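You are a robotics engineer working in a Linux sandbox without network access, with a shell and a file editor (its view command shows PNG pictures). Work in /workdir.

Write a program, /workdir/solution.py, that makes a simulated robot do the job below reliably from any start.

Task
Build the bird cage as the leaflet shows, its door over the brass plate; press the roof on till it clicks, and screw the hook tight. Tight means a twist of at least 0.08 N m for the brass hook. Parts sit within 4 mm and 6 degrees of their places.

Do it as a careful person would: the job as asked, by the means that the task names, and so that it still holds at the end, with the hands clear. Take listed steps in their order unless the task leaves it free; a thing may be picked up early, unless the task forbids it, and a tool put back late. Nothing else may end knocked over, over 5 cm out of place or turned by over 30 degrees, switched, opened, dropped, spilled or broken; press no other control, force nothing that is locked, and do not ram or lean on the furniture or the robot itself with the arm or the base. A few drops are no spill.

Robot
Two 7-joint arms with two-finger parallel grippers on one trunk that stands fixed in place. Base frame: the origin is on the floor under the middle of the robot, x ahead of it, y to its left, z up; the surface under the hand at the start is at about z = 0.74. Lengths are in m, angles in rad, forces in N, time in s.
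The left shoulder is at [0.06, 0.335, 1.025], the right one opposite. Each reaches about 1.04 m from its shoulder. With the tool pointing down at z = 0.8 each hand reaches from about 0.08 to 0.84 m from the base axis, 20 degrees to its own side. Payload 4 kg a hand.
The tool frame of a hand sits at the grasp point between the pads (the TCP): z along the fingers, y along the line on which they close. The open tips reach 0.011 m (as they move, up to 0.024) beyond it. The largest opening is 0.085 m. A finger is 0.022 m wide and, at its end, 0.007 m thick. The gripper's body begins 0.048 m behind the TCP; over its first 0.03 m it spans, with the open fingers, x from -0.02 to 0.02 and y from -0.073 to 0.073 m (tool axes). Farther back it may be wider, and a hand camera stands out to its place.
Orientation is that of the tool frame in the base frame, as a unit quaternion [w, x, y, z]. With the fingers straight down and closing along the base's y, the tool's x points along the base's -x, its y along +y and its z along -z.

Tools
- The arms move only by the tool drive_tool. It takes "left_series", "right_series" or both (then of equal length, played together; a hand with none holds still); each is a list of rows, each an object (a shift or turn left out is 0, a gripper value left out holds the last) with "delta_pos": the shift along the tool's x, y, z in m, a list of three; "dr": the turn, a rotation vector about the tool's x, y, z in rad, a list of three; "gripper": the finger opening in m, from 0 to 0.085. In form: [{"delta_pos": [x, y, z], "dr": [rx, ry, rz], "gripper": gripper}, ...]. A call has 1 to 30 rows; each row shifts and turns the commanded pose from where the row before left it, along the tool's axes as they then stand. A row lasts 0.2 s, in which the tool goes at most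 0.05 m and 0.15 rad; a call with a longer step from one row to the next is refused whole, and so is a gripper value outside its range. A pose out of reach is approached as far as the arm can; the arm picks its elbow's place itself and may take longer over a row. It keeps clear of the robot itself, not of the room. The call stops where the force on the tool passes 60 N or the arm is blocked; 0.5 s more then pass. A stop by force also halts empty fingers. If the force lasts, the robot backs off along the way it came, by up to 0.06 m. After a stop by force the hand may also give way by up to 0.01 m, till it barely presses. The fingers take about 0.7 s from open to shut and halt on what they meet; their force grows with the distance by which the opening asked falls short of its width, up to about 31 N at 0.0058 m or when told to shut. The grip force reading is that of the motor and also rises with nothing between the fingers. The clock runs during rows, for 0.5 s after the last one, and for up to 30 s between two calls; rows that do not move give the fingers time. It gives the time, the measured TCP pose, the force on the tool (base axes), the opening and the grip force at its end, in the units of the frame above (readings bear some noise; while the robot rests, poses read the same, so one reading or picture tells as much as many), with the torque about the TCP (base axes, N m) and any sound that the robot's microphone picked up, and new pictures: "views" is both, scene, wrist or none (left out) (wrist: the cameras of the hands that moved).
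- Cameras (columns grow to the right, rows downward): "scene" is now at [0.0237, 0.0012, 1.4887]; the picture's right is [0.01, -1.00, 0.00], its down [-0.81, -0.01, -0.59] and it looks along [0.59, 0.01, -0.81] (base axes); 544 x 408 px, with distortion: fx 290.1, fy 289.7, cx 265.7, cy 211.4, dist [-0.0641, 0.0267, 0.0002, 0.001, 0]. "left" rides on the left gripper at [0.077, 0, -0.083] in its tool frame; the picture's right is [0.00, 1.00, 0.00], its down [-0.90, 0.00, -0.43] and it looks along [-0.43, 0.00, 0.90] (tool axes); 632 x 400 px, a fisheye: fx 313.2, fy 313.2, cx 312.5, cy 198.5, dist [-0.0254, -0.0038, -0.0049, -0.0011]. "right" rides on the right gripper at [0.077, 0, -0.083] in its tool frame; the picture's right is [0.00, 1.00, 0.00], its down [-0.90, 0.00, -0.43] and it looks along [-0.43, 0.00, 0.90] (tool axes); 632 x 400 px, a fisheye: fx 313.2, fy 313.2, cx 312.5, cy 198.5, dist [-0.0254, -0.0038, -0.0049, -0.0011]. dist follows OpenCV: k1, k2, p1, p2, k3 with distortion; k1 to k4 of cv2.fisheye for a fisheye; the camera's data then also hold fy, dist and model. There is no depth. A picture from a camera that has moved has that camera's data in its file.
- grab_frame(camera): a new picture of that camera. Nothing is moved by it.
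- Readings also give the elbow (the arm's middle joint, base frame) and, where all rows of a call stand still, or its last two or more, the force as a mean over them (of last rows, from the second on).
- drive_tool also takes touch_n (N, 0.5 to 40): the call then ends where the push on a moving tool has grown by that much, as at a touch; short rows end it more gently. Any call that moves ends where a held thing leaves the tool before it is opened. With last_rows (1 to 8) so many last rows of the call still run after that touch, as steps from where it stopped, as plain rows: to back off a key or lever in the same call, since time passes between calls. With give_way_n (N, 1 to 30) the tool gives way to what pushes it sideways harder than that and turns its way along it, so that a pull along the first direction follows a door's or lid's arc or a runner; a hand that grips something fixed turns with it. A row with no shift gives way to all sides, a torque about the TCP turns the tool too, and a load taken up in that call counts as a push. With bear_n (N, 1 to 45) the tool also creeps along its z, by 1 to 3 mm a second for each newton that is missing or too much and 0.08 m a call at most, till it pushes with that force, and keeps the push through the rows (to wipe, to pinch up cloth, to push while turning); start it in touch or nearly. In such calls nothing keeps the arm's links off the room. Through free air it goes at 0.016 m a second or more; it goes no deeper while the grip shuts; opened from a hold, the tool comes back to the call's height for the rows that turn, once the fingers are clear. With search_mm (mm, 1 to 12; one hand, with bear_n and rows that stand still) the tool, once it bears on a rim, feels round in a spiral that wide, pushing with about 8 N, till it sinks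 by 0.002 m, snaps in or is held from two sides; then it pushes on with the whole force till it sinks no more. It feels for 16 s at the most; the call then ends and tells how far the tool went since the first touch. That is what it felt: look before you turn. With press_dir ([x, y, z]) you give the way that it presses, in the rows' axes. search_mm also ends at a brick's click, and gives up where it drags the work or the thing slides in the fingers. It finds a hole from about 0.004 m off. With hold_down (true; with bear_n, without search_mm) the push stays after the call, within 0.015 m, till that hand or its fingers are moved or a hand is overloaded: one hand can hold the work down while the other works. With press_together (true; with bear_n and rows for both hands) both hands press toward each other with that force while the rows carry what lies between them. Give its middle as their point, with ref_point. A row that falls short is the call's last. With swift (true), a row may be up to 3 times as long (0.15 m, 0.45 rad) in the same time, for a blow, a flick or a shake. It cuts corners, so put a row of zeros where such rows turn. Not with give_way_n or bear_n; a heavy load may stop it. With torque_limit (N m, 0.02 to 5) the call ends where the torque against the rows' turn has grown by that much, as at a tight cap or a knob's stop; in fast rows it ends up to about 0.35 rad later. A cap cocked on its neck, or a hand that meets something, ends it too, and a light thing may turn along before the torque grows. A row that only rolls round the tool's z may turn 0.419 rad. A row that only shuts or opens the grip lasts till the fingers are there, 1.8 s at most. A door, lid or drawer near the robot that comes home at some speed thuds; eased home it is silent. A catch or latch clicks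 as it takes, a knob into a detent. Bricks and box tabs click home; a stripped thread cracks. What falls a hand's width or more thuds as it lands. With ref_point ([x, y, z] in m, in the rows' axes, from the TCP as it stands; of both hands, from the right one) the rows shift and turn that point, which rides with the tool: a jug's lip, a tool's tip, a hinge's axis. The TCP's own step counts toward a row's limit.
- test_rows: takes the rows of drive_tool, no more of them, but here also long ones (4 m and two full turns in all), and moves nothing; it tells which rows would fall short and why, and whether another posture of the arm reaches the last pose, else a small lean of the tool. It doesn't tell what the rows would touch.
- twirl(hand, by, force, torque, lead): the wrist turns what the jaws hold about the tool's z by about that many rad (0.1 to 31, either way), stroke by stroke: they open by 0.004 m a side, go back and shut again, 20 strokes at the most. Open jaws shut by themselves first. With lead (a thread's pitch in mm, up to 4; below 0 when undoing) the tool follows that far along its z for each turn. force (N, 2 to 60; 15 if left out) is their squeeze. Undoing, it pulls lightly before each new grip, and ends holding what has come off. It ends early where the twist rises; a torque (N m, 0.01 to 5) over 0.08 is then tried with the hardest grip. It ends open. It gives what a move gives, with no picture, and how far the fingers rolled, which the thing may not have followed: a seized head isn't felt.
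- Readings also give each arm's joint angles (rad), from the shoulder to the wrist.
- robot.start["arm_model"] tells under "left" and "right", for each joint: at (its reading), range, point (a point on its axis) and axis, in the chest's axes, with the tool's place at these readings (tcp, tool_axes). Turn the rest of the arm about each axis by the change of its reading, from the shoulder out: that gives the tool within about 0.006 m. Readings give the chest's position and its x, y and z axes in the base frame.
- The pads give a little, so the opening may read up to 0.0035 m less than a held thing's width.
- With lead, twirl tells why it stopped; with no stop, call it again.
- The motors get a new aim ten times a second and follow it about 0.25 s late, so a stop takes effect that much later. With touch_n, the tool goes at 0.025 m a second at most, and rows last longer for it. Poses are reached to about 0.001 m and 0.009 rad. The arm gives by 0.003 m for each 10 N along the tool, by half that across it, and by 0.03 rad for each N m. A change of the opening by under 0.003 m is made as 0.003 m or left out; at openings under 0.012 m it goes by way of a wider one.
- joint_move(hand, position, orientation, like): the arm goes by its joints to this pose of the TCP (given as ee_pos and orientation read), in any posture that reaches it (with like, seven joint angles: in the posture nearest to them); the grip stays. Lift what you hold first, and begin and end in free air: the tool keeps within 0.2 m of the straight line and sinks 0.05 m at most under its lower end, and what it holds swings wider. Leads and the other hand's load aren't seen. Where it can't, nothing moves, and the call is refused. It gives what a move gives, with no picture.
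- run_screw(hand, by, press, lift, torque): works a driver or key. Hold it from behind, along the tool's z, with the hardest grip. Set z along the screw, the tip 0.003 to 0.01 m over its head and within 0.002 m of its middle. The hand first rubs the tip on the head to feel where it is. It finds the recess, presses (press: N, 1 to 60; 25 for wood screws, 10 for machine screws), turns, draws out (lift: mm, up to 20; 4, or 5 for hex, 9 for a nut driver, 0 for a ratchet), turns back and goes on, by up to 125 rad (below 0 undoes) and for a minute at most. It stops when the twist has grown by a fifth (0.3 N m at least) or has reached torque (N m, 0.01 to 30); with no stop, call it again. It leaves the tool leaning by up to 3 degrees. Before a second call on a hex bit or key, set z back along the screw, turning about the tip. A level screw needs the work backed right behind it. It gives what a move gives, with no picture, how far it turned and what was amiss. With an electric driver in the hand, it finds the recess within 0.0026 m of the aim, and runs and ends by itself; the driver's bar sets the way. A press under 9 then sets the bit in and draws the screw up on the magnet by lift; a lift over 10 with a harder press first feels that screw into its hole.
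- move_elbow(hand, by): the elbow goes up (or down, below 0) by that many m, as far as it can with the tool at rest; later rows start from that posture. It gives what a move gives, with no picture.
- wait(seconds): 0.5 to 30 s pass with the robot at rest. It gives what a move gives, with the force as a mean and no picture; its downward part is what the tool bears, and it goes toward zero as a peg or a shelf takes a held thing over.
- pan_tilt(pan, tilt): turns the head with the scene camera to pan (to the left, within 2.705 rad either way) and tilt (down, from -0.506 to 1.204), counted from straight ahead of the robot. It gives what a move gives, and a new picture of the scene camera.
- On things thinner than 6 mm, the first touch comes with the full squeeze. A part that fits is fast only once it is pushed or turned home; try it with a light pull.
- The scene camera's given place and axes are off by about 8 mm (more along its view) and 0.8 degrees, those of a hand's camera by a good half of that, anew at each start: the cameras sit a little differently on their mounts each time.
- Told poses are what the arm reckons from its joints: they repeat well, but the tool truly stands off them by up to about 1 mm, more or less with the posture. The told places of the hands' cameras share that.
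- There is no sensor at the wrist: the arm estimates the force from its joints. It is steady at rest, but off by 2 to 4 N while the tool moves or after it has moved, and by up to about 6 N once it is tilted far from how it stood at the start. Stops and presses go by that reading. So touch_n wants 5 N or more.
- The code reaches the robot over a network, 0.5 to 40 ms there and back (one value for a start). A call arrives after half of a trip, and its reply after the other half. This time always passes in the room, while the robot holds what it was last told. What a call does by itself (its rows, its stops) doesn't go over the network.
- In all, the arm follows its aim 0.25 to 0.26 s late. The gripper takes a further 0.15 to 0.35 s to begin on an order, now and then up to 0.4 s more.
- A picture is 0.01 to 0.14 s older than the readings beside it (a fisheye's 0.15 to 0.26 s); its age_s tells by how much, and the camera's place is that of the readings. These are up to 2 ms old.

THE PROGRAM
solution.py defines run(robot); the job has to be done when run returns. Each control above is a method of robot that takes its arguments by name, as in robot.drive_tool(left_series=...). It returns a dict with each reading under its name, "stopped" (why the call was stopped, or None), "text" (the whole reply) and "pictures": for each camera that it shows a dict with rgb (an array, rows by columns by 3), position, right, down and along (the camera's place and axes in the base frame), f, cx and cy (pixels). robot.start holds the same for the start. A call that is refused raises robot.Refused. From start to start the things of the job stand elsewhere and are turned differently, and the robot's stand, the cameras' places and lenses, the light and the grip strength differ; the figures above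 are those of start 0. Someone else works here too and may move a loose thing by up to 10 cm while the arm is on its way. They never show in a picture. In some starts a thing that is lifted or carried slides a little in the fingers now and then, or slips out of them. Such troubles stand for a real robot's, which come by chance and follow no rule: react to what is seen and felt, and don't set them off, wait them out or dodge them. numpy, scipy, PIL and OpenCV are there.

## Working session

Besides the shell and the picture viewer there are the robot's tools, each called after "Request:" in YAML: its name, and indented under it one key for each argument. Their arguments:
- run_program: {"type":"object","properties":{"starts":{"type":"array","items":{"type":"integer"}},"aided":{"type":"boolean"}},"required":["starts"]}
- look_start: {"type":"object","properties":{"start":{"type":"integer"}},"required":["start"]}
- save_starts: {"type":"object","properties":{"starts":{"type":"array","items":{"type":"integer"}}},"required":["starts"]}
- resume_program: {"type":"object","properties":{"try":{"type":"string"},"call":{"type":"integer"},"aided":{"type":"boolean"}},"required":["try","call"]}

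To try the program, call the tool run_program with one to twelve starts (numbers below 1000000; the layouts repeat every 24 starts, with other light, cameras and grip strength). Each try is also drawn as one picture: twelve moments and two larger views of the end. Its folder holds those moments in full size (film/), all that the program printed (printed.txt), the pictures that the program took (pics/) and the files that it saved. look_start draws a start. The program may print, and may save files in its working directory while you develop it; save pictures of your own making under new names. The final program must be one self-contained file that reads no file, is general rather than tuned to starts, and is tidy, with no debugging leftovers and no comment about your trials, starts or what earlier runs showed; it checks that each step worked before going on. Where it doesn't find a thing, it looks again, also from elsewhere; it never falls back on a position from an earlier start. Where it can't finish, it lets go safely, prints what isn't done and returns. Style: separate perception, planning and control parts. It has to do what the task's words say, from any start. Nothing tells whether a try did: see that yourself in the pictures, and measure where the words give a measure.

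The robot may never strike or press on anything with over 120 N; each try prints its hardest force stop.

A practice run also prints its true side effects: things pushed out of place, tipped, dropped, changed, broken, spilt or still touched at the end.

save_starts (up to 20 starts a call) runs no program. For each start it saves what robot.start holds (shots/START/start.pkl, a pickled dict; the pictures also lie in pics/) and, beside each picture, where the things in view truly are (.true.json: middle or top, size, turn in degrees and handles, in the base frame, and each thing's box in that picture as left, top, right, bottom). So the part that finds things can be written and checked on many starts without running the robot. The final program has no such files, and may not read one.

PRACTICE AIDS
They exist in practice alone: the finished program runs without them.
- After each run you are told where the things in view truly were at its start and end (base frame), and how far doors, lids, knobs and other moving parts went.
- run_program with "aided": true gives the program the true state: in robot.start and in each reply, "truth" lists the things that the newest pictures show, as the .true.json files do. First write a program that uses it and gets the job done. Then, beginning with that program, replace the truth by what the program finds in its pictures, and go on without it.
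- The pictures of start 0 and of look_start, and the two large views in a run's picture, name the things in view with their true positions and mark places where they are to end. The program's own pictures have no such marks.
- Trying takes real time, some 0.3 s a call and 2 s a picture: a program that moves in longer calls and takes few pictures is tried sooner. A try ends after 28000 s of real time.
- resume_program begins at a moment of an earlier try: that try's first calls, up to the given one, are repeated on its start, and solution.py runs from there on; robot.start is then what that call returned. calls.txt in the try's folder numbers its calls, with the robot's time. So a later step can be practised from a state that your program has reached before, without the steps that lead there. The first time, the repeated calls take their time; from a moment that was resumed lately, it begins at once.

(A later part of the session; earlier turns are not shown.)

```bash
        self.helper = crew.other(self.arm)
        self.watched = False
        self.height = carry_height(step.part.shape, step.seat())
        self.trail = []     # the part's poses on its way out of its holder

    def goal(self, above=0.0, beside=0.0):
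        return raised(self.step.seat() @ shift(y=beside) @ self.plan.goal_turn, above)

    @property
    def over_goal(self):
        return at_height(self.goal(beside=self.step.standoff), self.height)

    @property
    def above_seat(self):
        return self.part.pose[2, 3] - self.goal()[2, 3]

    def run(self):
        self.crew.grasp(self.arm, self.part, self.step.grips, self.plan.start_turn @ self.plan.grip, self.plan.joints)
        stowed = self.scene.take_out(self.part)
        try:
            self.lift()
            self.carry_over()
            self.insert()
        except Trouble:
            if stowed:
                self.scene.put_in(self.part, *stowed)
            if self.arm.load:
                self.put_back()
            raise
        self.scene.put_in(self.part, self.scene.frame, inverse(self.scene.frame.pose) @ self.goal())
        self.finish()

    def lift(self):
        self.part.pose = self.part.pose @ self.plan.start_turn
        self.arm.carry(self.part)
        low, free, high = way_out(self.arm.side, self.part.pose, self.plan.grip, self.height)
        self.trail = [pose @ inverse(self.plan.grip) for pose in (low, free, high)]
        if self.arm.follow(line_path(low, free, 0.01) + line_path(free, high, 0.025)):
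            raise Trouble(f"the {self.part.name} could not be lifted")
        self.sight(against_cage=False)

    def watch(self, stops, loads=()):
        """Brings the other hand's camera up to the seat, clear of the working arm at these stops."""
        side, (azimuth, elevation, distance) = self.arm.side, self.step.view
        elbows = posture(side, stops).elbow
        if elbows is None:
            elbows = [self.arm.reading("elbow")] * len(stops)
        self.watched = self.crew.take_view(
            self.helper, self.goal(self.step.entry + 0.02)[:3, 3], (azimuth * SIGN[side], elevation, distance),
            [body(side, pose, elbow) for pose, elbow in zip(stops, elbows)], list(loads))

    def carry_over(self):
        arm, grip = self.arm, self.plan.grip
        way = line_path(arm.aim, self.over_goal @ grip, 0.03, 6, self.plan.long_way)
        stops = way[len(way) // 2::3] + [way[-1], self.goal() @ grip]
        self.watch(stops, [Thing("load", self.part.shape, pose @ inverse(grip)) for pose in stops])
        if arm.bring(self.over_goal, 0.03, 6, self.plan.long_way):
            raise Trouble(f"the {self.part.name} could not be carried to the cage")
        self.align(lambda: self.over_goal, 1.5 * MM)
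        if arm.sink(self.goal(self.step.entry + 0.016)[2, 3], 0.005, 9):
            raise Trouble(f"the {self.part.name} met something on its way down")

    def pictures(self):
        return [self.arm.look()] + ([self.helper.look()] if self.watched else [])

    def sight(self, against_cage=True):
        """Finds how the part sits in the fingers and, over the cage, how it stands to that."""
        pictures, hands = self.pictures(), [self.arm.hand]
        if against_cage and not self.scene.refit_cage(pictures, hands):
            raise Trouble("the cage is not where it was")
        if not self.scene.sight(self.part, self.arm.pose, self.step.slip, pictures, hands,
                                self.step.receivers if against_cage else None):
            raise Trouble(f"the {self.part.name} is not seen in the hand")
        self.arm.carry(self.part)

    def align(self, place, tolerance):
        """Looks and corrects till the part's corners stand over those of place()."""
        corners = np.array([self.part.shape.low, self.part.shape.high])
        for _ in range(4):
            self.sight()
            misses = apply(self.part.pose, corners) - apply(place(), corners)
            if np.linalg.norm(misses[:, :2], axis=1).max() < tolerance and abs(misses[:, 2]).max() < 3 * MM:
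                return
            self.arm.bring(place(), 0.003, 1.0, touch_n=9)

    def insert(self):
        for attempt in range(3):
            self.align(lambda: self.goal(self.step.entry + 0.004), 0.7 * MM)
            if self.lower(self.goal()[2, 3], self.step.entry, feeling=attempt > 0):
                return
            self.arm.move(raised(self.arm.aim, self.step.entry + 0.007 - self.above_seat), 0.005)
        raise Trouble(f"the {self.part.name} does not go in")

    def lower(self, floor, entry, feeling):
        """Lowers the part through an opening that is entry above floor. Returns whether it came down."""
        def down():
            return self.part.pose[2, 3] < floor + self.SEATED

        arm = self.arm
        if arm.sink(floor + max(entry - 0.008, -0.002), 0.0015, 6) and not down():
            if not feeling:
                return False
            arm.feel(8, 3)
        if self.part.pose[2, 3] > floor + 0.01:
            arm.sink(floor + 0.005, 0.005, 10)
        arm.sink(floor - 0.003, 0.0015, 6)
        return down()

    def put_back(self):
        """Takes the part back to where it stood, and lets go of it there."""
        arm, (low, free, high) = self.arm, self.trail
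        if self.watched or gap(self.part.pose, high)[0] < 0.02:
            arm.move(raised(arm.aim, max(high[2, 3] - self.part.pose[2, 3], 0)), 0.01)
            arm.bring(high, 0.03, 6, self.plan.long_way and gap(self.part.pose, high)[1] > 60)
        arm.bring(free, 0.025)
        self.lower(low[2, 3], free[2, 3] - low[2, 3], feeling=True)
        self.crew.let_go(arm, self.step.grips.width + 0.008)

    def finish(self):
        self.crew.let_go(self.arm, self.step.grips.width + 0.008)
        self.check(self.part, self.goal)

    def check(self, thing, place):
        """Looks whether a thing that has been let go stands at place()."""
        pictures, hands = self.pictures(), [self.arm.hand]
        self.scene.refit_cage(pictures, hands)
        if not self.scene.sight(thing, thing.pose, spread(2, 2, 2, 1.5, 1.5, 1.5), pictures, hands, {}):
            raise Trouble(f"the {thing.name} is not seen in its place")
        distance, degrees = gap(thing.pose, place())
        if distance > 4 * MM or degrees > 6:
            raise Trouble(f"the {thing.name} is {distance / MM:.0f} mm and {degrees:.0f} degrees off its place")


class RoofHandling(Handling):
    """Also presses the roof on till it clicks."""
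    SEATED = 6 * MM
    HARDEST_PRESS = 48

    def finish(self):
        arm, clicks = self.arm, self.crew.rig.clicks
        touch, idle = arm.aim, arm.push
        for _ in range(16):
            stopped = arm.move(raised(arm.aim, -1.5 * MM))
            if stopped or self.crew.rig.clicks > clicks or arm.push - idle > self.HARDEST_PRESS:
                break
        arm.move(at_height(arm.aim, min(touch[2, 3], arm.pose[2, 3])), 0.003)
        super().finish()
        if self.crew.rig.clicks == clicks:
            raise Trouble("the roof did not click")


class HookHandling(Handling):
    """Also screws the hook down from the top of the thread, which is its seat."""
    SEATED = 2.7 * MM
    TORQUE = 0.18

    def lower(self, floor, entry, feeling):
        return super().lower(floor, entry, feeling=True)

    def finish(self):
        arm = self.arm
        arm.grip(self.step.grips.opening)
        arm.move(levelled(self.part.pose) @ self.plan.grip, 0.002, 1.0)
        self.crew.park(self.helper)
        tight = False
        for _ in range(10):
            turned, stopped = arm.twirl(15, self.TORQUE, THREAD_PITCH / MM)
            tight = stopped and turned < 1
            if tight:
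                break
        self.crew.let_go(arm, Arm.WIDE)
        self.watch([arm.aim])
        self.part.shape, self.part.pose = COLLAR, self.goal(-THREAD)
        self.check(self.part, lambda: self.goal(-THREAD))
        if not tight:
            raise Trouble("the hook did not come tight")


EOF
cat > src/80_job.py <<'EOF'
# ======================================================================================
# Control: the job
# ======================================================================================

FLAT_SLIP = spread(3, 0.8, 3, 0.4, 2.5, 0.4)
ROUND_SLIP = spread(3, 0.8, 3, 1.5, 3, 1.5)
IN_GROOVES = spread(0.7, 0.4, 0.3, 0.15, 0.1, 0.15)


def leaflet(scene):
    """The steps in the leaflet's order."""
    frame = scene.frame

    def grille_step(part, facing):
        return Step(part, GRILLE_GRIPS, lambda: grille_seat(frame.pose, facing), POST_TOP - SILL, {},
                    FLAT_SLIP, (45, 35, 0.26))

    def cup_step(part, side):
        return Step(part, CUP_GRIPS, lambda: scene.back.pose @ shift(*(RING * (side, 1, 1) - (0, 0, 9.5)) * MM),
                    0.011, {scene.back: IN_GROOVES}, ROUND_SLIP, (45, 50, 0.24), 0.006)

    return [
        Step(scene.pan, PAN_GRIPS, lambda: frame.pose @ shift(z=RECESS), SILL - RECESS, {},
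             spread(3, 1, 3, 2, 2, 0.5), (45, 55, 0.32)),
        grille_step(scene.sides[0], 90), grille_step(scene.sides[1], -90), grille_step(scene.back, 180),
        cup_step(scene.cups[0], 1), cup_step(scene.cups[1], -1),
        Step(scene.perch, PERCH_GRIPS, lambda: frame.pose @ turn("z", 90) @ shift(z=SILL + 0.076), 0.014,
             {side: IN_GROOVES for side in scene.sides}, spread(3, 0.8, 2, 0.2, 2.5, 0.5), (15, 40, 0.26)),
        grille_step(scene.front, 0),
        Step(scene.door, DOOR_GRIPS, lambda: scene.front.pose @ shift(0, -0.0063, 0.016), 0.053,
             {scene.front: IN_GROOVES}, ROUND_SLIP, (60, 35, 0.2), -0.012),
        Step(scene.roof, ROOF_GRIPS, lambda: frame.pose @ shift(z=POST_TOP), PIN_TOP - POST_TOP, {},
             spread(3, 1, 3, 1.5, 2.5, 2), (45, 35, 0.3)),
        Step(scene.hook, HOOK_GRIPS, lambda: scene.roof.pose @ shift(z=HUB_TOP + THREAD), STUD_TOP - HUB_TOP - THREAD,
             {scene.roof: spread(0.7, 0.7, 0.5, 0.2, 0.2, 0.3)}, spread(3, 0.8, 2, 1.5, 2.5, 4), (70, 15, 0.19)),
    ]


class Job:
    """Works through the leaflet, looking round and trying again when a step goes wrong."""
    TRIES = 4

    def __init__(self, robot):
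        self.crew = Crew(robot)
        self.scene = self.crew.scene
        self.steps = leaflet(self.scene)    # those still to do
        self.rack_home = None

    def run(self):
        crew, scene = self.crew, self.scene
        crew.clear_hands()
        self.persist(crew.survey)
        while self.steps:
            step = self.steps[0]
            self.persist(lambda: self.install(step), step.part)
            self.steps.pop(0)
            print(f"The {step.part.name} is in place.")
            if step.part is scene.back:
                self.persist(self.return_rack, scene.rack)
        crew.park()

    def persist(self, action, subject=None):
        for tries_left in reversed(range(self.TRIES)):
            try:
                return action()
            except Trouble as trouble:
                print(f"Trouble: {trouble}.")
                fastened = subject in (self.scene.roof, self.scene.hook) and self.scene.frame in self.scene.company(subject)
                if fastened or not tries_left:
                    raise
            if subject:
                self.crew.look_around([subject, self.scene.frame])

    def install(self, step):
        scene = self.scene
        if step.part is not scene.front and step.part in scene.holders[scene.rack]:
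            self.fetch_rack(step)
        kind = {scene.roof: RoofHandling, scene.hook: HookHandling}.get(step.part, Handling)
        kind(self.crew, step).run()

    def fetch_rack(self, step):
        """Moves the rack if this grille is out of easy reach; if it can, so that the next ones are in reach too."""
        scene, side = self.scene, self.crew.arm_for(self.scene.rack).side
        plan = plan_transfer(side, step.part, step.seat(), step.grips, scene.things)
        if plan is None or plan.cost > 18:
            seats = [(later.part, later.seat()) for later in self.steps
                     if later.part in scene.holders[scene.rack] and later.part is not scene.front]
            others = scene.scenery(scene.company(scene.rack) + [scene.table])
            for count in range(len(seats), 0, -1):
                if self.drag_rack(reach_price(side, scene.rack, dict(seats[:count]), others)):
                    break

    def return_rack(self):
        if self.rack_home is None:
            return
        for _ in range(3):
            distance, degrees = gap(self.scene.rack.pose, self.rack_home)
            if (distance < 0.02 and degrees < 12) or not self.drag_rack(home_price(self.rack_home)):
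                break
        distance, degrees = gap(self.scene.rack.pose, self.rack_home)
        if distance > 0.045 or degrees > 27:
            print("Not done: the grille rack is not back where it stood.")

    def drag_rack(self, price):
        """Draws the rack by its front grille to the place that price likes best. Returns whether there is one."""
        crew, scene = self.crew, self.scene
        rack, front, arm = scene.rack, scene.front, crew.arm_for(scene.rack)
        riders = scene.company(rack)
        stops = plan_drag(arm.side, rack, front, scene.scenery(riders + [scene.table]), price)
        if stops is None:
            return False
        grip, joints = plan_handle_grip(arm.side, stops, inverse(rack.pose) @ levelled(front.pose))
        crew.grasp(arm, front, GRILLE_GRIPS, grip, joints)
        if self.rack_home is None:
            self.rack_home = rack.pose
        group = Group(riders, rack.pose)
        hold = inverse(rack.pose) @ arm.aim
        arm.follow([pose @ hold for a, b in zip([rack.pose] + stops[1:], stops[1:])
                    for pose in line_path(a, b, 0.008, 2.5)])
        group.pose = at_height(levelled(arm.pose @ inverse(hold)), TABLE_Z)
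        group.commit()
        crew.let_go(arm, GRILLE_GRIPS.width + 0.008)
        crew.rise(arm)
        crew.locate(arm, rack, ROUGH)
        return True

    def give_up(self):
        """Sets down what is still held, takes the hands away and tells what is left."""
        print("Not done: " + (", ".join(step.part.name for step in self.steps) or "parking the hands") + ".")
        for arm in self.crew.arms.values():
            with contextlib.suppress(Trouble):
                if arm.load:
                    arm.sink(TABLE_Z, 0.005, 6)
                    self.crew.let_go(arm, min(arm.opening + 0.01, Arm.WIDE))
            with contextlib.suppress(Trouble):
                self.crew.park(arm)


def run(robot):
    job = Job(robot)
    try:
        job.run()
    except Trouble:
        job.give_up()
    else:
        print("The cage is built, the roof has clicked and the hook is tight.")
EOF
python3 - <<'EOF'
exec(open('dev/ed.py').read())
sub('src/00_head.py',"import itertools\nimport math\n","import contextlib\nimport itertools\nimport math\nimport re\n")
sub(M,"ROOF = Shape([","""HUB_TOP, STUD_TOP = 52 * MM, 63 * MM    # over the roof's underside
THREAD, THREAD_PITCH = 5.5 * MM, 1 * MM
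ROOF = Shape([""")
open('dev/ed.py','a').write("C,H,J,Q='src/70_crew.py','src/75_handling.py','src/80_job.py','src/25_search.py'\n")
# debug wrappers
cut('dev/debug.py',"for _n in ('install'",None,'''for _n in ('run', 'lift', 'carry_over', 'insert', 'put_back', 'check'):
    _wrap(Handling, _n, before=lambda self, *a, _n=_n, **k: (log('==', _n, self.part.name, '%s cost %.1f' % (self.arm.side, self.plan.cost) if _n == 'run' else ''), DEV.update(tag=_n + ' ' + self.part.name)))
_wrap(Job, 'install', before=lambda self, step: dump(self))
_wrap(Job, 'drag_rack', before=lambda self, *a: (log('== drag', xyzyaw(self.scene.rack.pose)), DEV.update(tag='drag')), after=lambda self, r, t, *a: log('     DRAGGED', r, xyzyaw(self.scene.rack.pose)))
_wrap(Crew, 'look_around', before=lambda self, *a: (log('== look_around'), DEV.update(tag='around')))
_wrap(Scene, 'find', before=lambda *a: DEV.update(quiet=True), after=lambda self, r, t, thing, pics: (DEV.update(quiet=False), log('     FIND', thing.name, r, xyzyaw(thing.pose), '%.1fs' % t)))
_wrap(Arm, 'bring', before=lambda self, place, step, *a, **k: log('     BRING', np.round(mmdeg(inverse(place) @ self.load.pose), 2)) if step < 0.01 else 0)
_wrap(Handling, 'sight', after=lambda self, r, t, *a, **k: log('     HOLD', np.round(mmdeg(self.arm.hold @ self.plan.grip), 1), '%.1fs' % t))
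_wrap(Handling, 'lower', after=lambda self, r, t, *a, **k: log('     LOWERED', r, np.round(mmdeg(inverse(self.goal()) @ self.part.pose), 2)))
_wrap(Handling, 'check', after=lambda self, r, t, thing, place: log('     CHECK', thing.name, np.round(mmdeg(inverse(place()) @ thing.pose), 2), xyzyaw(thing.pose)))
_wrap(Job, '__init__', after=lambda self, r, t, robot: DEV.update(things=self.scene.things))
def _trouble(self, *a): Exception.__init__(self, *a); log('TROUBLE', *a, '#%d' % DEV['calls'])
Trouble.__init__ = _trouble
def dump(job):
    s = job.scene
    st = {'poses': {t.name: t.pose for t in s.things}, 'holders': {h.name: {p.name: v for p, v in ps.items()} for h, ps in s.holders.items()}, 'cams': {k: a.camera.pose for k, a in job.crew.arms.items()},
          'back': {k: a.way_back for k, a in job.crew.arms.items()}, 'rack_home': job.rack_home, 'left': len(job.steps)}
    pickle.dump(st, open('state_%03d.pkl' % DEV['calls'], 'wb'))
def restore(job, st):
    s = job.scene; by = {t.name: t for t in s.things}; A = lambda p: None if p is None else np.array(p)
    for n, p in st['poses'].items(): by[n].pose = A(p)
    s.holders = {by[h]: {by[p]: A(v) for p, v in ps.items()} for h, ps in st['holders'].items()}
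    for k, p in st['cams'].items(): job.crew.arms[k].camera.pose = A(p); job.crew.arms[k].way_back = A(st['back'][k])
    job.rack_home = A(st['rack_home']); job.steps = job.steps[len(job.steps) - st['left']:]
''')
sub('dev/debug.py',"def _fit_done(fit, r, t, *a, **k):\n","def _fit_done(fit, r, t, *a, **k):\n    if DEV.get('quiet'): return\n")
EOF
cat > dev/res.py <<'EOF'
_run0 = Job.run
def _resumed(self):
    restore(self, ST); self.crew.clear_hands = lambda: None; self.crew.survey = lambda: None; _run0(self)
Job.run = _resumed
EOF
python3 dev/build.py && (python3 dev/p1.py 0 1 2 3 4 5 > /tmp/a.txt & python3 dev/p1.py 6 7 8 9 10 11 > /tmp/b.txt; wait; cat /tmp/a.txt /tmp/b.txt)
```

```text
1993 lines
== layout 0 rack [0.75 0.22] -92 -> -122 [722. 235.] -127 0.7s -> -122 [747. 219.] -92 0.5s 
    pan c3.4 u-20 l0^ | side1 c7.9 u11 l30^ | side2 c2.2 u4 l35^ | back c8.0 u-9 l50^ | cup1 c8.4 u10 l35^ | cup2 c8.8 u10 l35^ | perch c0.8 u-0 l0^ | front c3.2 u-4 l35^ | door c3.9 u0 l15v | roof c1.5 u4 l10^ | hook c6.5 u0 l0^
== layout 1 rack [0.76 0.24] -88 -> -143 [763. 239.] -143 0.6s -> -143 [763. 239.] -88 0.4s 
    pan c3.4 u20 l0^ | side1 c7.0 u11 l30^ | side2 c2.0 u19 l30^ | back c6.0 u21 l50^ | cup1 c8.5 u10 l35^ | cup2 c8.8 u10 l35^ | perch c0.8 u0 l0^ | front c3.0 u-4 l35^ | door c3.2 u0 l20v | roof c1.5 u4 l10^ | hook c6.4 u0 l0^
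== layout 2 rack [0.74 0.21] -91 -> -116 [687. 236.] -116 0.7s -> -116 [740. 209.] -91 0.6s 
    pan c3.4 u20 l0^ | side1 c7.3 u11 l30^ | side2 c2.8 u4 l35^ | back c8.5 u-9 l50^ | cup1 c8.3 u10 l35^ | cup2 c8.2 u13 l45v | perch c0.8 u0 l0^ | front c2.3 u-4 l30^ | door c5.9 u0 l20v | roof c1.5 u4 l10^ | hook c6.4 u0 l0^
== layout 3 rack [0.78 0.23] -83 -> -143 [778. 232.] -143 0.5s -> -143 [778. 232.] -83 0.4s 
    pan c3.4 u-20 l0^ | side1 c5.4 u-4 l30^ | side2 c2.4 u4 l35^ | back c5.6 u21 l50^ | cup1 c8.4 u10 l35^ | cup2 c8.3 u13 l45v | perch c0.8 u-0 l0^ | front c2.3 u-4 l35^ | door c3.7 u0 l15v | roof c1.5 u4 l10^ | hook c6.3 u0 l0^
== layout 4 rack [0.79 0.27] -108 -> -103 [646. 308.] -103 0.6s -> -103 [792. 275.] -108 0.4s 
    pan c3.4 u20 l0^ | side1 c8.5 u26 l30^ | side2 c2.4 u4 l30^ | back c10.4 u-9 l50^ | cup1 c8.5 u10 l35^ | cup2 c8.4 u13 l45v | perch c0.8 u0 l0^ | front c12.4 u-15 l0^ | door c4.2 u0 l20v | roof c1.5 u4 l10^ | hook c6.5 u0 l0^
== layout 5 rack [0.78 0.29] -79 -> -139 [777. 289.] -139 0.5s -> -139 [777. 289.] -79 0.4s 
    pan c3.4 u20 l0^ | side1 c5.6 u-4 l30^ | side2 c2.2 u4 l35^ | back c5.6 u21 l50^ | cup1 c8.4 u10 l35^ | cup2 c8.2 u13 l45v | perch c0.8 u0 l0^ | front c2.1 u-4 l30^ | door c4.0 u0 l20v | roof c1.5 u4 l10^ | hook c6.5 u0 l0^
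== layout 6 rack [0.76 0.23] -101 -> -141 [760. 228.] -141 0.6s -> -141 [760. 228.] -101 0.5s 
    pan c3.4 u-20 l0^ | side1 c16.2 u26 l30^ | side2 c2.1 u4 l35^ | back c7.0 u6 l50^ | cup1 c8.4 u10 l35^ | cup2 c8.7 u13 l45v | perch c0.8 u0 l0^ | front c11.4 u-1 l5v | door c5.9 u0 l20v | roof c1.5 u4 l10^ | hook c6.5 u0 l0^
== layout 7 rack [0.75 0.25] -98 -> -138 [750. 247.] -138 0.6s -> -138 [750. 247.] -98 0.4s 
    pan c3.4 u20 l0^ | side1 c11.8 u11 l30^ | side2 c2.0 u19 l30^ | back c5.6 u21 l50^ | cup1 c8.3 u10 l35^ | cup2 c8.6 u10 l35^ | perch c0.8 u0 l0^ | front c10.1 u25 l45^ | door c3.2 u0 l15v | roof c1.5 u4 l10^ | hook c7.3 u0 l0^
== layout 8 rack [0.75 0.25] -98 -> -138 [752. 251.] -138 0.6s -> -138 [752. 251.] -98 0.4s 
    pan c3.4 u20 l0^ | side1 c12.0 u11 l30^ | side2 c2.0 u19 l30^ | back c5.6 u21 l50^ | cup1 c8.4 u10 l35^ | cup2 c8.2 u13 l45v | perch c0.8 u0 l0^ | front c11.2 u-1 l10v | door c5.6 u0 l20v | roof c1.5 u4 l10^ | hook c6.6 u0 l0^
== layout 9 rack [0.77 0.28] -63 -> -113 [733. 294.] -123 0.5s -> -113 [770. 278.] -63 0.4s 
    pan c3.4 u20 l0^ | side1 c1.8 u-4 l30^ | side2 c2.3 u4 l35^ | back c7.0 u21 l50^ | cup1 c8.4 u10 l35^ | cup2 c8.2 u13 l45v | perch c0.8 u-0 l0^ | front c1.0 u-2 l20^ | door c6.1 u0 l15v | roof c1.5 u4 l10^ | hook c7.1 u0 l0^
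== layout 10 rack [0.75 0.26] -83 -> -138 [750. 263.] -138 0.6s -> -138 [750. 263.] -83 0.4s 
    pan c3.4 u20 l0^ | side1 c6.1 u11 l30^ | side2 c1.7 u4 l30^ | back c5.6 u21 l50^ | cup1 c8.4 u10 l35^ | cup2 c8.3 u13 l45v | perch c0.8 u-0 l0^ | front c1.6 u-3 l25^ | door c2.9 u0 l15v | roof c1.5 u4 l10^ | hook c6.4 u0 l0^
== layout 11 rack [0.76 0.24] -99 -> -139 [760. 243.] -139 0.6s -> -139 [760. 243.] -99 0.4s 
    pan c3.4 u20 l0^ | side1 c13.9 u26 l30^ | side2 c2.1 u4 l35^ | back c5.6 u21 l50^ | cup1 c8.4 u10 l35^ | cup2 c8.8 u10 l35^ | perch c0.8 u0 l0^ | front c11.3 u-1 l10v | door c3.7 u0 l15v | roof c1.5 u4 l10^ | hook c6.2 u0 l0^
```

```bash
cd /workdir && ls && ls src dev && wc -l src/*.py && cat dev/build.py && cat src/00_head.py src/10_models.py
```

```text
dev
pics
runs
shots
solution.py
src
start0
tab.py
dev:
_st.py
aid.py
ba.py
build.py
c1.py
c2.py
cal0.pkl
cams0.pkl
debug.py
e1.py
e10.py
e2.py
e3.py
e4.py
e5.py
e6.py
e7.py
e8.py
e9.py
ed.py
f1.py
f10.py
f11.py
f12.py
f13.py
f2.py
f3.py
f4.py
f5.py
f6.py
f7.py
f8.py
f9.py
kin.py
lg.sh
lib.py
meas.py
mkres.py
ov.py
p1.py
p2.py
res.py
s1.py
s2.py
s3.py
s4.py
src_ctx4
truth.py
view.py
x2.py
xlib.py

src:
00_head.py
10_models.py
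20_vision.py
25_search.py
30_scene.py
40_reach.py
50_plans.py
60_arm.py
70_crew.py
75_handling.py
80_job.py
   99 src/00_head.py
  257 src/10_models.py
  314 src/20_vision.py
   88 src/25_search.py
  166 src/30_scene.py
   95 src/40_reach.py
  256 src/50_plans.py
  141 src/60_arm.py
  146 src/70_crew.py
  202 src/75_handling.py
  146 src/80_job.py
 1910 total
"""build.py [final | experiment.py ...]"""
import glob,sys
s=''.join(open(f).read() for f in sorted(glob.glob('/workdir/src/*.py'))).rstrip()+'\n'
if sys.argv[1:]!=['final']:
    s+=open('/workdir/dev/debug.py').read()
    for f in sys.argv[1:]: s+='\n'+open(f).read()
compile(s,'solution.py','exec'); open('/workdir/solution.py','w').write(s); print(len(s.splitlines()),'lines')
"""Builds the bird cage in the leaflet's order with two arms.

The file has four parts:
  models      the measured shapes of the kit's parts, the hand and the room
  perception  finds parts in the pictures and fits their poses to the edges seen
  planning    arm postures, grips and the place to which the grille rack is drawn
  control     arm moves, and the assembly steps with their checks

Poses are 4 x 4 matrices in the base frame, in metres. Shapes are written in millimetres.
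"""
import contextlib
import itertools
import math
import re
from collections import namedtuple
from functools import cached_property, lru_cache

import cv2
import numpy as np
from scipy.ndimage import gaussian_filter1d
from scipy.spatial.transform import Rotation

MM = 0.001
DEG = math.pi / 180
TABLE_Z = 0.74
UP = np.array([0.0, 0.0, 1.0])


def shift(x=0.0, y=0.0, z=0.0):
    pose = np.eye(4)
    pose[:3, 3] = x, y, z
    return pose


def turn(axis, degrees):
    i, j = {"x": (1, 2), "y": (2, 0), "z": (0, 1)}[axis]
    pose = np.eye(4)
    pose[i, i] = pose[j, j] = math.cos(degrees * DEG)
    pose[j, i] = math.sin(degrees * DEG)
    pose[i, j] = -pose[j, i]
    return pose


def twist(six):
    """The pose of a shift and a rotation vector."""
    pose = shift(*six[:3])
    pose[:3, :3] = Rotation.from_rotvec(six[3:]).as_matrix()
    return pose


def untwist(pose):
    return np.r_[pose[:3, 3], Rotation.from_matrix(pose[:3, :3]).as_rotvec()]


def inverse(pose):
    result = np.eye(4)
    result[:3, :3] = pose[:3, :3].T
    result[:3, 3] = -pose[:3, :3].T @ pose[:3, 3]
    return result


def apply(pose, points):
    return np.asarray(points) @ pose[:3, :3].T + pose[:3, 3]


def unit(vectors):
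    return vectors / (np.linalg.norm(vectors, axis=-1, keepdims=True) + 1e-12)


def raised(pose, height):
    return shift(z=height) @ pose


def yaw_of(pose):
    return math.atan2(pose[1, 0], pose[0, 0]) / DEG


def tilt_of(pose):
    return math.acos(min(1.0, pose[2, 2])) / DEG


def upright(x, y, z, yaw):
    return shift(x, y, z) @ turn("z", yaw)


def levelled(pose):
    return upright(*pose[:3, 3], yaw_of(pose))


def gap(a, b):
    """Distance (m) and angle (degrees) between two poses."""
    six = untwist(inverse(a) @ b)
    return np.linalg.norm(six[:3]), np.linalg.norm(six[3:]) / DEG


def blend(a, b, share):
    return a @ twist(untwist(inverse(a) @ b) * share)


# ======================================================================================
# Models
# ======================================================================================

# Colour of each material against the table's grey: log brightness, log(R/B), log(G/R),
# then the spread of each.
MATERIALS = {
    "table": (0.0, 0.02, 0.0, 0.6, 0.14, 0.08),
    "wood": (-0.25, 0.73, -0.38, 0.7, 0.26, 0.12),
    "bamboo": (0.2, 0.62, -0.22, 0.6, 0.20, 0.08),
    "pine": (0.0, 0.44, -0.19, 0.6, 0.16, 0.08),
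    "brass": (0.25, 1.05, -0.26, 0.6, 0.32, 0.10),
    "green": (-0.25, -0.19, 0.36, 0.7, 0.16, 0.16),
    "china": (0.8, 0.05, -0.03, 0.22, 0.16, 0.09),
    "blue": (0.0, -0.4, 0.08, 0.7, 0.4, 0.15),
    "rubber": (-0.6, 0.05, -0.02, 0.6, 0.2, 0.12),
    "steel": (0.25, 0.0, 0.0, 0.6, 0.2, 0.12),
    "hollow": (-0.4, 0.1, -0.03, 0.9, 0.5, 0.25),
    "unknown": (0.0, 0.0, 0.0, 3.0, 3.0, 3.0),
    "hand": (0.0, 0.0, 0.0, 3.0, 3.0, 3.0),
}
MATERIAL = {name: index for index, name in enumerate(MATERIALS)}
COLOURS = np.array(list(MATERIALS.values()), np.float32)

Solid = namedtuple("Solid", "pose half round material traced")


def box(material, x, y, z, traced=True):
    spans = np.array([x, y, z], float) * MM
    return Solid(shift(*spans.mean(1)), abs(spans[:, 1] - spans[:, 0]) / 2, False, material, traced)


def rod(material, start, end, diameter, traced=True):
    start, end = np.array(start, float) * MM, np.array(end, float) * MM
    pose = shift(*(start + end) / 2)
    pose[:3, :3] = Rotation.align_vectors([end - start], [UP])[0].as_matrix()
    half = np.array([diameter * MM, diameter * MM, np.linalg.norm(end - start)]) / 2
    return Solid(pose, half, True, material, traced)


def disc(material, diameter, z, at=(0, 0), traced=True):
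    return rod(material, (*at, z[0]), (*at, z[1]), diameter, traced)


def wire(material, points, diameter):
    return [rod(material, a, b, diameter) for a, b in zip(points, points[1:])]


def copies(solids, yaws):
    return [s._replace(pose=turn("z", yaw) @ s.pose) for yaw in yaws for s in solids]


def both(span):
    return [span, (-span[1], -span[0])]


class Shape:
    """A rigid thing made of boxes and cylinders, with points along its edges."""

    def __init__(self, solids, spacing=4.0):
        self.solids, self.spacing = solids, spacing
        self.axes = np.array([s.pose[:3, :3] for s in solids])
        self.centres = np.array([s.pose[:3, 3] for s in solids])
        self.halves = np.array([s.half for s in solids])
        self.round = np.array([s.round for s in solids])
        self.materials = np.array([MATERIAL[s.material] for s in solids])
        extent = np.einsum("mij,mj->mi", abs(self.axes), self.halves)
        self.low, self.high = (self.centres - extent).min(0), (self.centres + extent).max(0)

    @cached_property
    def creases(self):
        return [edge for solid in self.solids if solid.traced for edge in self._creases(solid)]

    @cached_property
    def cloud(self):
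        """Points all over the shape, for judging clearances."""
        points = [edge[0] for solid in self.solids for edge in self._creases(solid)]
        points += [s.pose[:3, 3] + np.outer(self._along(s.half[2]), s.pose[:3, 2]) for s in self.solids if s.round]
        points = np.vstack(points)
        return points[np.unique(np.floor(points / (6 * MM)), axis=0, return_index=True)[1]]

    def _along(self, half):
        count = int(2 * half / (self.spacing * MM))
        return ((np.arange(count) + 0.5) * 2 / max(count, 1) - 1) * max(half - MM, 0)

    def _creases(self, solid):
        axes = solid.pose[:3, :3]
        if solid.round:
            if solid.half[0] > 4 * MM:
                count = int(2 * math.pi * solid.half[0] / (self.spacing * MM)) + 4
                angle = np.arange(count) * 2 * math.pi / count
                out = np.c_[np.cos(angle), np.sin(angle), np.zeros(count)]
                for end in (-1, 1):
                    points = (out + end * UP) * solid.half
                    yield apply(solid.pose, points), np.cross(UP, out) @ axes.T
            return
        for i in range(3):
            steps = self._along(solid.half[i])
            for signs in itertools.product((-1, 1), repeat=2):
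                points = np.tile((signs[:i] + (0,) + signs[i:]) * solid.half, (len(steps), 1))
                points[:, i] = steps
                yield apply(solid.pose, points), np.tile(axes[:, i], (len(steps), 1))

    def distance(self, points, limit=0.03):
        """The distance to the nearest of the points, up to a limit; below 0 inside."""
        points = points[((points > self.low - limit) & (points < self.high + limit)).all(1)]
        local = abs((points - self.centres[:, None]) @ self.axes)
        local[self.round, :, 0] = np.hypot(local[self.round, :, 0], local[self.round, :, 1])
        local[self.round, :, 1] = -1
        excess = local - self.halves[:, None]
        distances = np.linalg.norm(np.maximum(excess, 0), axis=2) + np.minimum(excess.max(2), 0)
        return distances.min(initial=limit)

    def edges(self, eye):
        """Edge points and their directions, with the outlines of cylinders seen from eye."""
        edges = list(self.creases)
        for solid in self.solids:
            if solid.round and solid.traced:
                axis, centre = solid.pose[:3, 2], solid.pose[:3, 3]
                side = unit(np.cross(axis, centre - eye)) * solid.half[0]
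                line = centre + np.outer(self._along(solid.half[2]), axis)
                edges += [(line + sign * side, np.tile(axis, (len(line), 1))) for sign in (-1, 1)]
        return np.vstack([e[0] for e in edges]), np.vstack([e[1] for e in edges])

    def cast(self, eye, rays):
        """Depth, solid index and face normal of each ray's first hit."""
        start = np.einsum("mji,mj->mi", self.axes, eye - self.centres)[:, None]
        way = rays @ self.axes + 1e-12
        half = self.halves[:, None]
        near = (-np.sign(way) * half - start) / way
        far = (np.sign(way) * half - start) / way
        curved = self.round
        a = (way[curved, :, :2] ** 2).sum(2)
        b = (way[curved, :, :2] * start[curved, :, :2]).sum(2)
        c = (start[curved, :, :2] ** 2).sum(2) - half[curved, :, 0] ** 2
        root = np.sqrt(np.maximum(b * b - a * c, 0))
        near[curved, :, :2] = ((-b - root) / a)[..., None]
        far[curved, :, :2] = ((-b + root) / a)[..., None]
        entry = near.max(2)
        entry[(entry >= far.min(2)) | (entry <= 0)] = np.inf
        first, each = entry.argmin(0), np.arange(len(rays))
        return entry[first, each], first, self.axes[first, :, near[first, each].argmax(1)]


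GROOVE = 95.2 * MM      # from the cage's middle to the plane of a grille
SILL = 30 * MM          # the grilles stand this high in the frame
RECESS = 18 * MM        # and the floor pan this high
POST_TOP = 178.3 * MM
PIN_TOP = 188 * MM
PIN = 97.6              # mm from the middle to a pin or eyelet, along each axis
QUARTERS = (0, 90, 180, 270)

FRAME = Shape(
    [box("wood", (-107.2, 107.2), (-107.2, 107.2), (0, 10)),
     box("wood", (-80, 80), (-80, 80), (10, 18), traced=False),
     box("brass", (-106.8, -100.3), (-30, 30), (15, 28.5))]
    + copies([box("wood", (71.9, 106.2), (-106.2, 71.9), (10, 28)),
              box("wood", (91.4, 104.1), (91.4, 104.1), (28, 178.4)),
              box("wood", (86.4, 91.4), (98.9, 104.1), (28, 178.4)),
              box("wood", (98.9, 104.1), (86.4, 91.4), (28, 178.4)),
              box("wood", (86.4, 91.5), (86.4, 91.5), (28, 178.4)),
              disc("brass", 6.3, (178.4, 188), (PIN, PIN))], QUARTERS), spacing=6)

PLATE = np.linspace((-103.5, -27, 28.5), (-103.5, 27, 28.5), 13) * MM      # along the top of the brass plate

PAN = Shape([box("green", (-69, 69), (-69, 69), (0, 3), traced=False)]
            + copies([box("green", (67.2, 70), (-63, 63), (0, 21.5))], QUARTERS), spacing=6)

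GRILLE_TOP = 148 * MM
BARS = np.arange(-6, 7) * 12.5


def grille(extras, opening=0):
    """x runs along a grille, y through it and z up from its foot."""
    rails = [box("bamboo", (-90, 90), (-3, 3), (136, 148)),
             box("bamboo", (-81, 81), (-3, 3), (78, 84.5)),
             box("bamboo", (-81, 81), (-3, 3), (0, 10))]
    stiles = [box("bamboo", x, (-3, 3), (0, 136)) for x in both((81, 90))]
    bars = [rod("bamboo", (x, 0, 85 if abs(x) < opening else 10), (x, 0, 136), 3, traced=False)
            for x in BARS]
    return Shape(rails + stiles + bars + extras, spacing=5)


RING = np.array([43.5, 24.5, 82])       # middle of a cup ring on the back grille
RING_ANGLES = np.linspace(0, 2 * math.pi, 17)

SIDE_GRILLE = grille([box("wood", (-11, 11), (3, 17), (64, 68))]
                     + [box("wood", x, (3, 17), (68, 82)) for x in both((7.5, 11))])
BACK_GRILLE = grille([part for side in (-1, 1) for part in wire(
    "brass", [RING * (side, 1, 1) + (18 * math.cos(a), 18 * math.sin(a), 0) for a in RING_ANGLES], 3)])
FRONT_GRILLE = grille([box("wood", (-34, 34), (-12.8, -3), (12, 15))]
                      + [box("wood", x, (-12.8, 2.8), (15, 69)) for x in both((30.5, 34.2))]
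                      + [box("wood", x, (-12.8, -9.8), (15, 69)) for x in both((25.3, 30.5))], opening=28)

SHELF = 18 * MM         # top of each holder's base plate
SLOTS = np.array([-83.5, -35, 20, 75]) * MM
RACK = Shape([box("pine", (-100, 100), (-100, 100), (0, 18))]
             + [box("pine", x, (slot / MM + y[0], slot / MM + y[1]), (18, 50), traced=False)
                for slot in SLOTS for x in both((75, 92)) for y in both((3.5, 7.5))], spacing=6)

PERCH = Shape([rod("wood", (-90, 0, 0), (90, 0, 0), 12)])
PERCH_HOLDER = Shape([box("pine", (-80, 80), (-22, 22), (0, 18))]
                     + [box("pine", x, y, (18, 34), traced=False) for x in both((55, 66)) for y in both((6.5, 10))])

CUP = Shape([disc("china", 28, (0, 13), traced=False), disc("blue", 37, (13, 28), traced=False),
             disc("china", 37, (28, 31)), disc("hollow", 30, (30, 31.05))], spacing=3)

DOOR = Shape([box("wood", (-29, 29), (-2.5, 2.5), (62.5, 72)), box("wood", (-22.2, 22.2), (-2.5, 2.5), (0, 8)),
              box("brass", (-6.8, 6.8), (-19.2, -2.5), (59.5, 71))]
             + [box("wood", x, (-2.5, 2.5), (0, 62.5)) for x in both((22.2, 29))]
             + [rod("bamboo", (x, 0, 8), (x, 0, 62.5), 3, traced=False) for x in (-11, 0, 11)], spacing=3)
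DOOR_HOLDER = Shape([box("pine", (-64.8, 64.8), (-29.8, 29.8), (0, 17.5))]
                    + [box("pine", (-53.2, 3.2), y, (17.5, 42)) for y in both((4, 7))])

COLLAR = Shape([disc("brass", 26, (0, 13))], spacing=2)
HOOK = Shape(COLLAR.solids
             + wire("brass", [(0, 0, 13), (0, 0, 26)]
                    + [(16.1 * math.cos(a * DEG), 0, 44.5 + 16.1 * math.sin(a * DEG)) for a in range(-60, 211, 30)], 5),
             spacing=3)

HUB_TOP, STUD_TOP = 52 * MM, 63 * MM    # over the roof's underside
THREAD, THREAD_PITCH = 5.5 * MM, 1 * MM
ROOF = Shape([disc("wood", 39.5, (31.5, 36.5)), disc("wood", 27.6, (36.5, 52)), disc("brass", 5.8, (52, 63))]
             + copies([box("wood", (89.2, 103.7), (-90, 90), (0, 10)),
                       disc("brass", 20.5, (0, 10.2), (PIN, PIN)),
                       disc("hollow", 8.3, (9, 10.25), (PIN, PIN))]
                      + [rod("bamboo", (17, y / 5, 31), (92, y, 11), 3, traced=False) for y in np.arange(-6, 7) * 14.5],
                      QUARTERS))

TABLE = Shape([box("table", (430, 1120), (-600, 550), (700, 740), traced=False)])


def fingertip(opening):
    """How far the fingertips reach beyond the TCP at this opening."""
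    return 0.0108 + math.sqrt(0.0575 ** 2 - (opening / 2 - 0.0057) ** 2) - 0.044


@lru_cache(maxsize=None)
def hand_shape(opening):
    """The gripper, its camera and the wrist, in the tool frame."""
    inner, tip = opening / 2 / MM, fingertip(opening) / MM
    hull = [box("hand", (-20, 20), (-42, 42), (-90, -48)), disc("hand", 78, (-310, -88)),
            box("hand", (-58, -36), (-15, 15), (-118, -78)), box("hand", (36, 100), (-15, 15), (-120, -78)),
            box("hand", (35, 78), (-47, 47), (-167, -133))]
    pads = []
    for side in (-1, 1):
        knuckle = (0, side * (54 + inner / 4), -59 - 0.6 * inner)
        pads += [box("rubber", (-11, 11), (side * inner, side * (inner + 1.5)), (tip - 37.5, tip))]
        hull += [box("steel", (-11, 11), (side * (inner + 1.5), side * (inner + 7)), (tip - 37.5, tip))]
        hull += [box("hand", (-10, 10), (side * (inner + 7), side * (inner + 13.5)), (tip - 37, tip - 4)),
                 box("hand", (-14, 14), (side * (inner + 1), side * (inner + 29)), (tip - 51, tip - 37)),
                 rod("hand", (0, side * (inner + 24), tip - 43), knuckle, 16),
                 rod("hand", (0, side * 31, -80), np.add(knuckle, (0, side * 8, 0)), 20)]
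        hull += [rod("hand", (x, side * (inner + 8), tip - 41), (x, side * 14, -72), 14) for x in (-13, 13)]
    return Shape(pads + [solid._replace(traced=False) for solid in hull], spacing=2)
```

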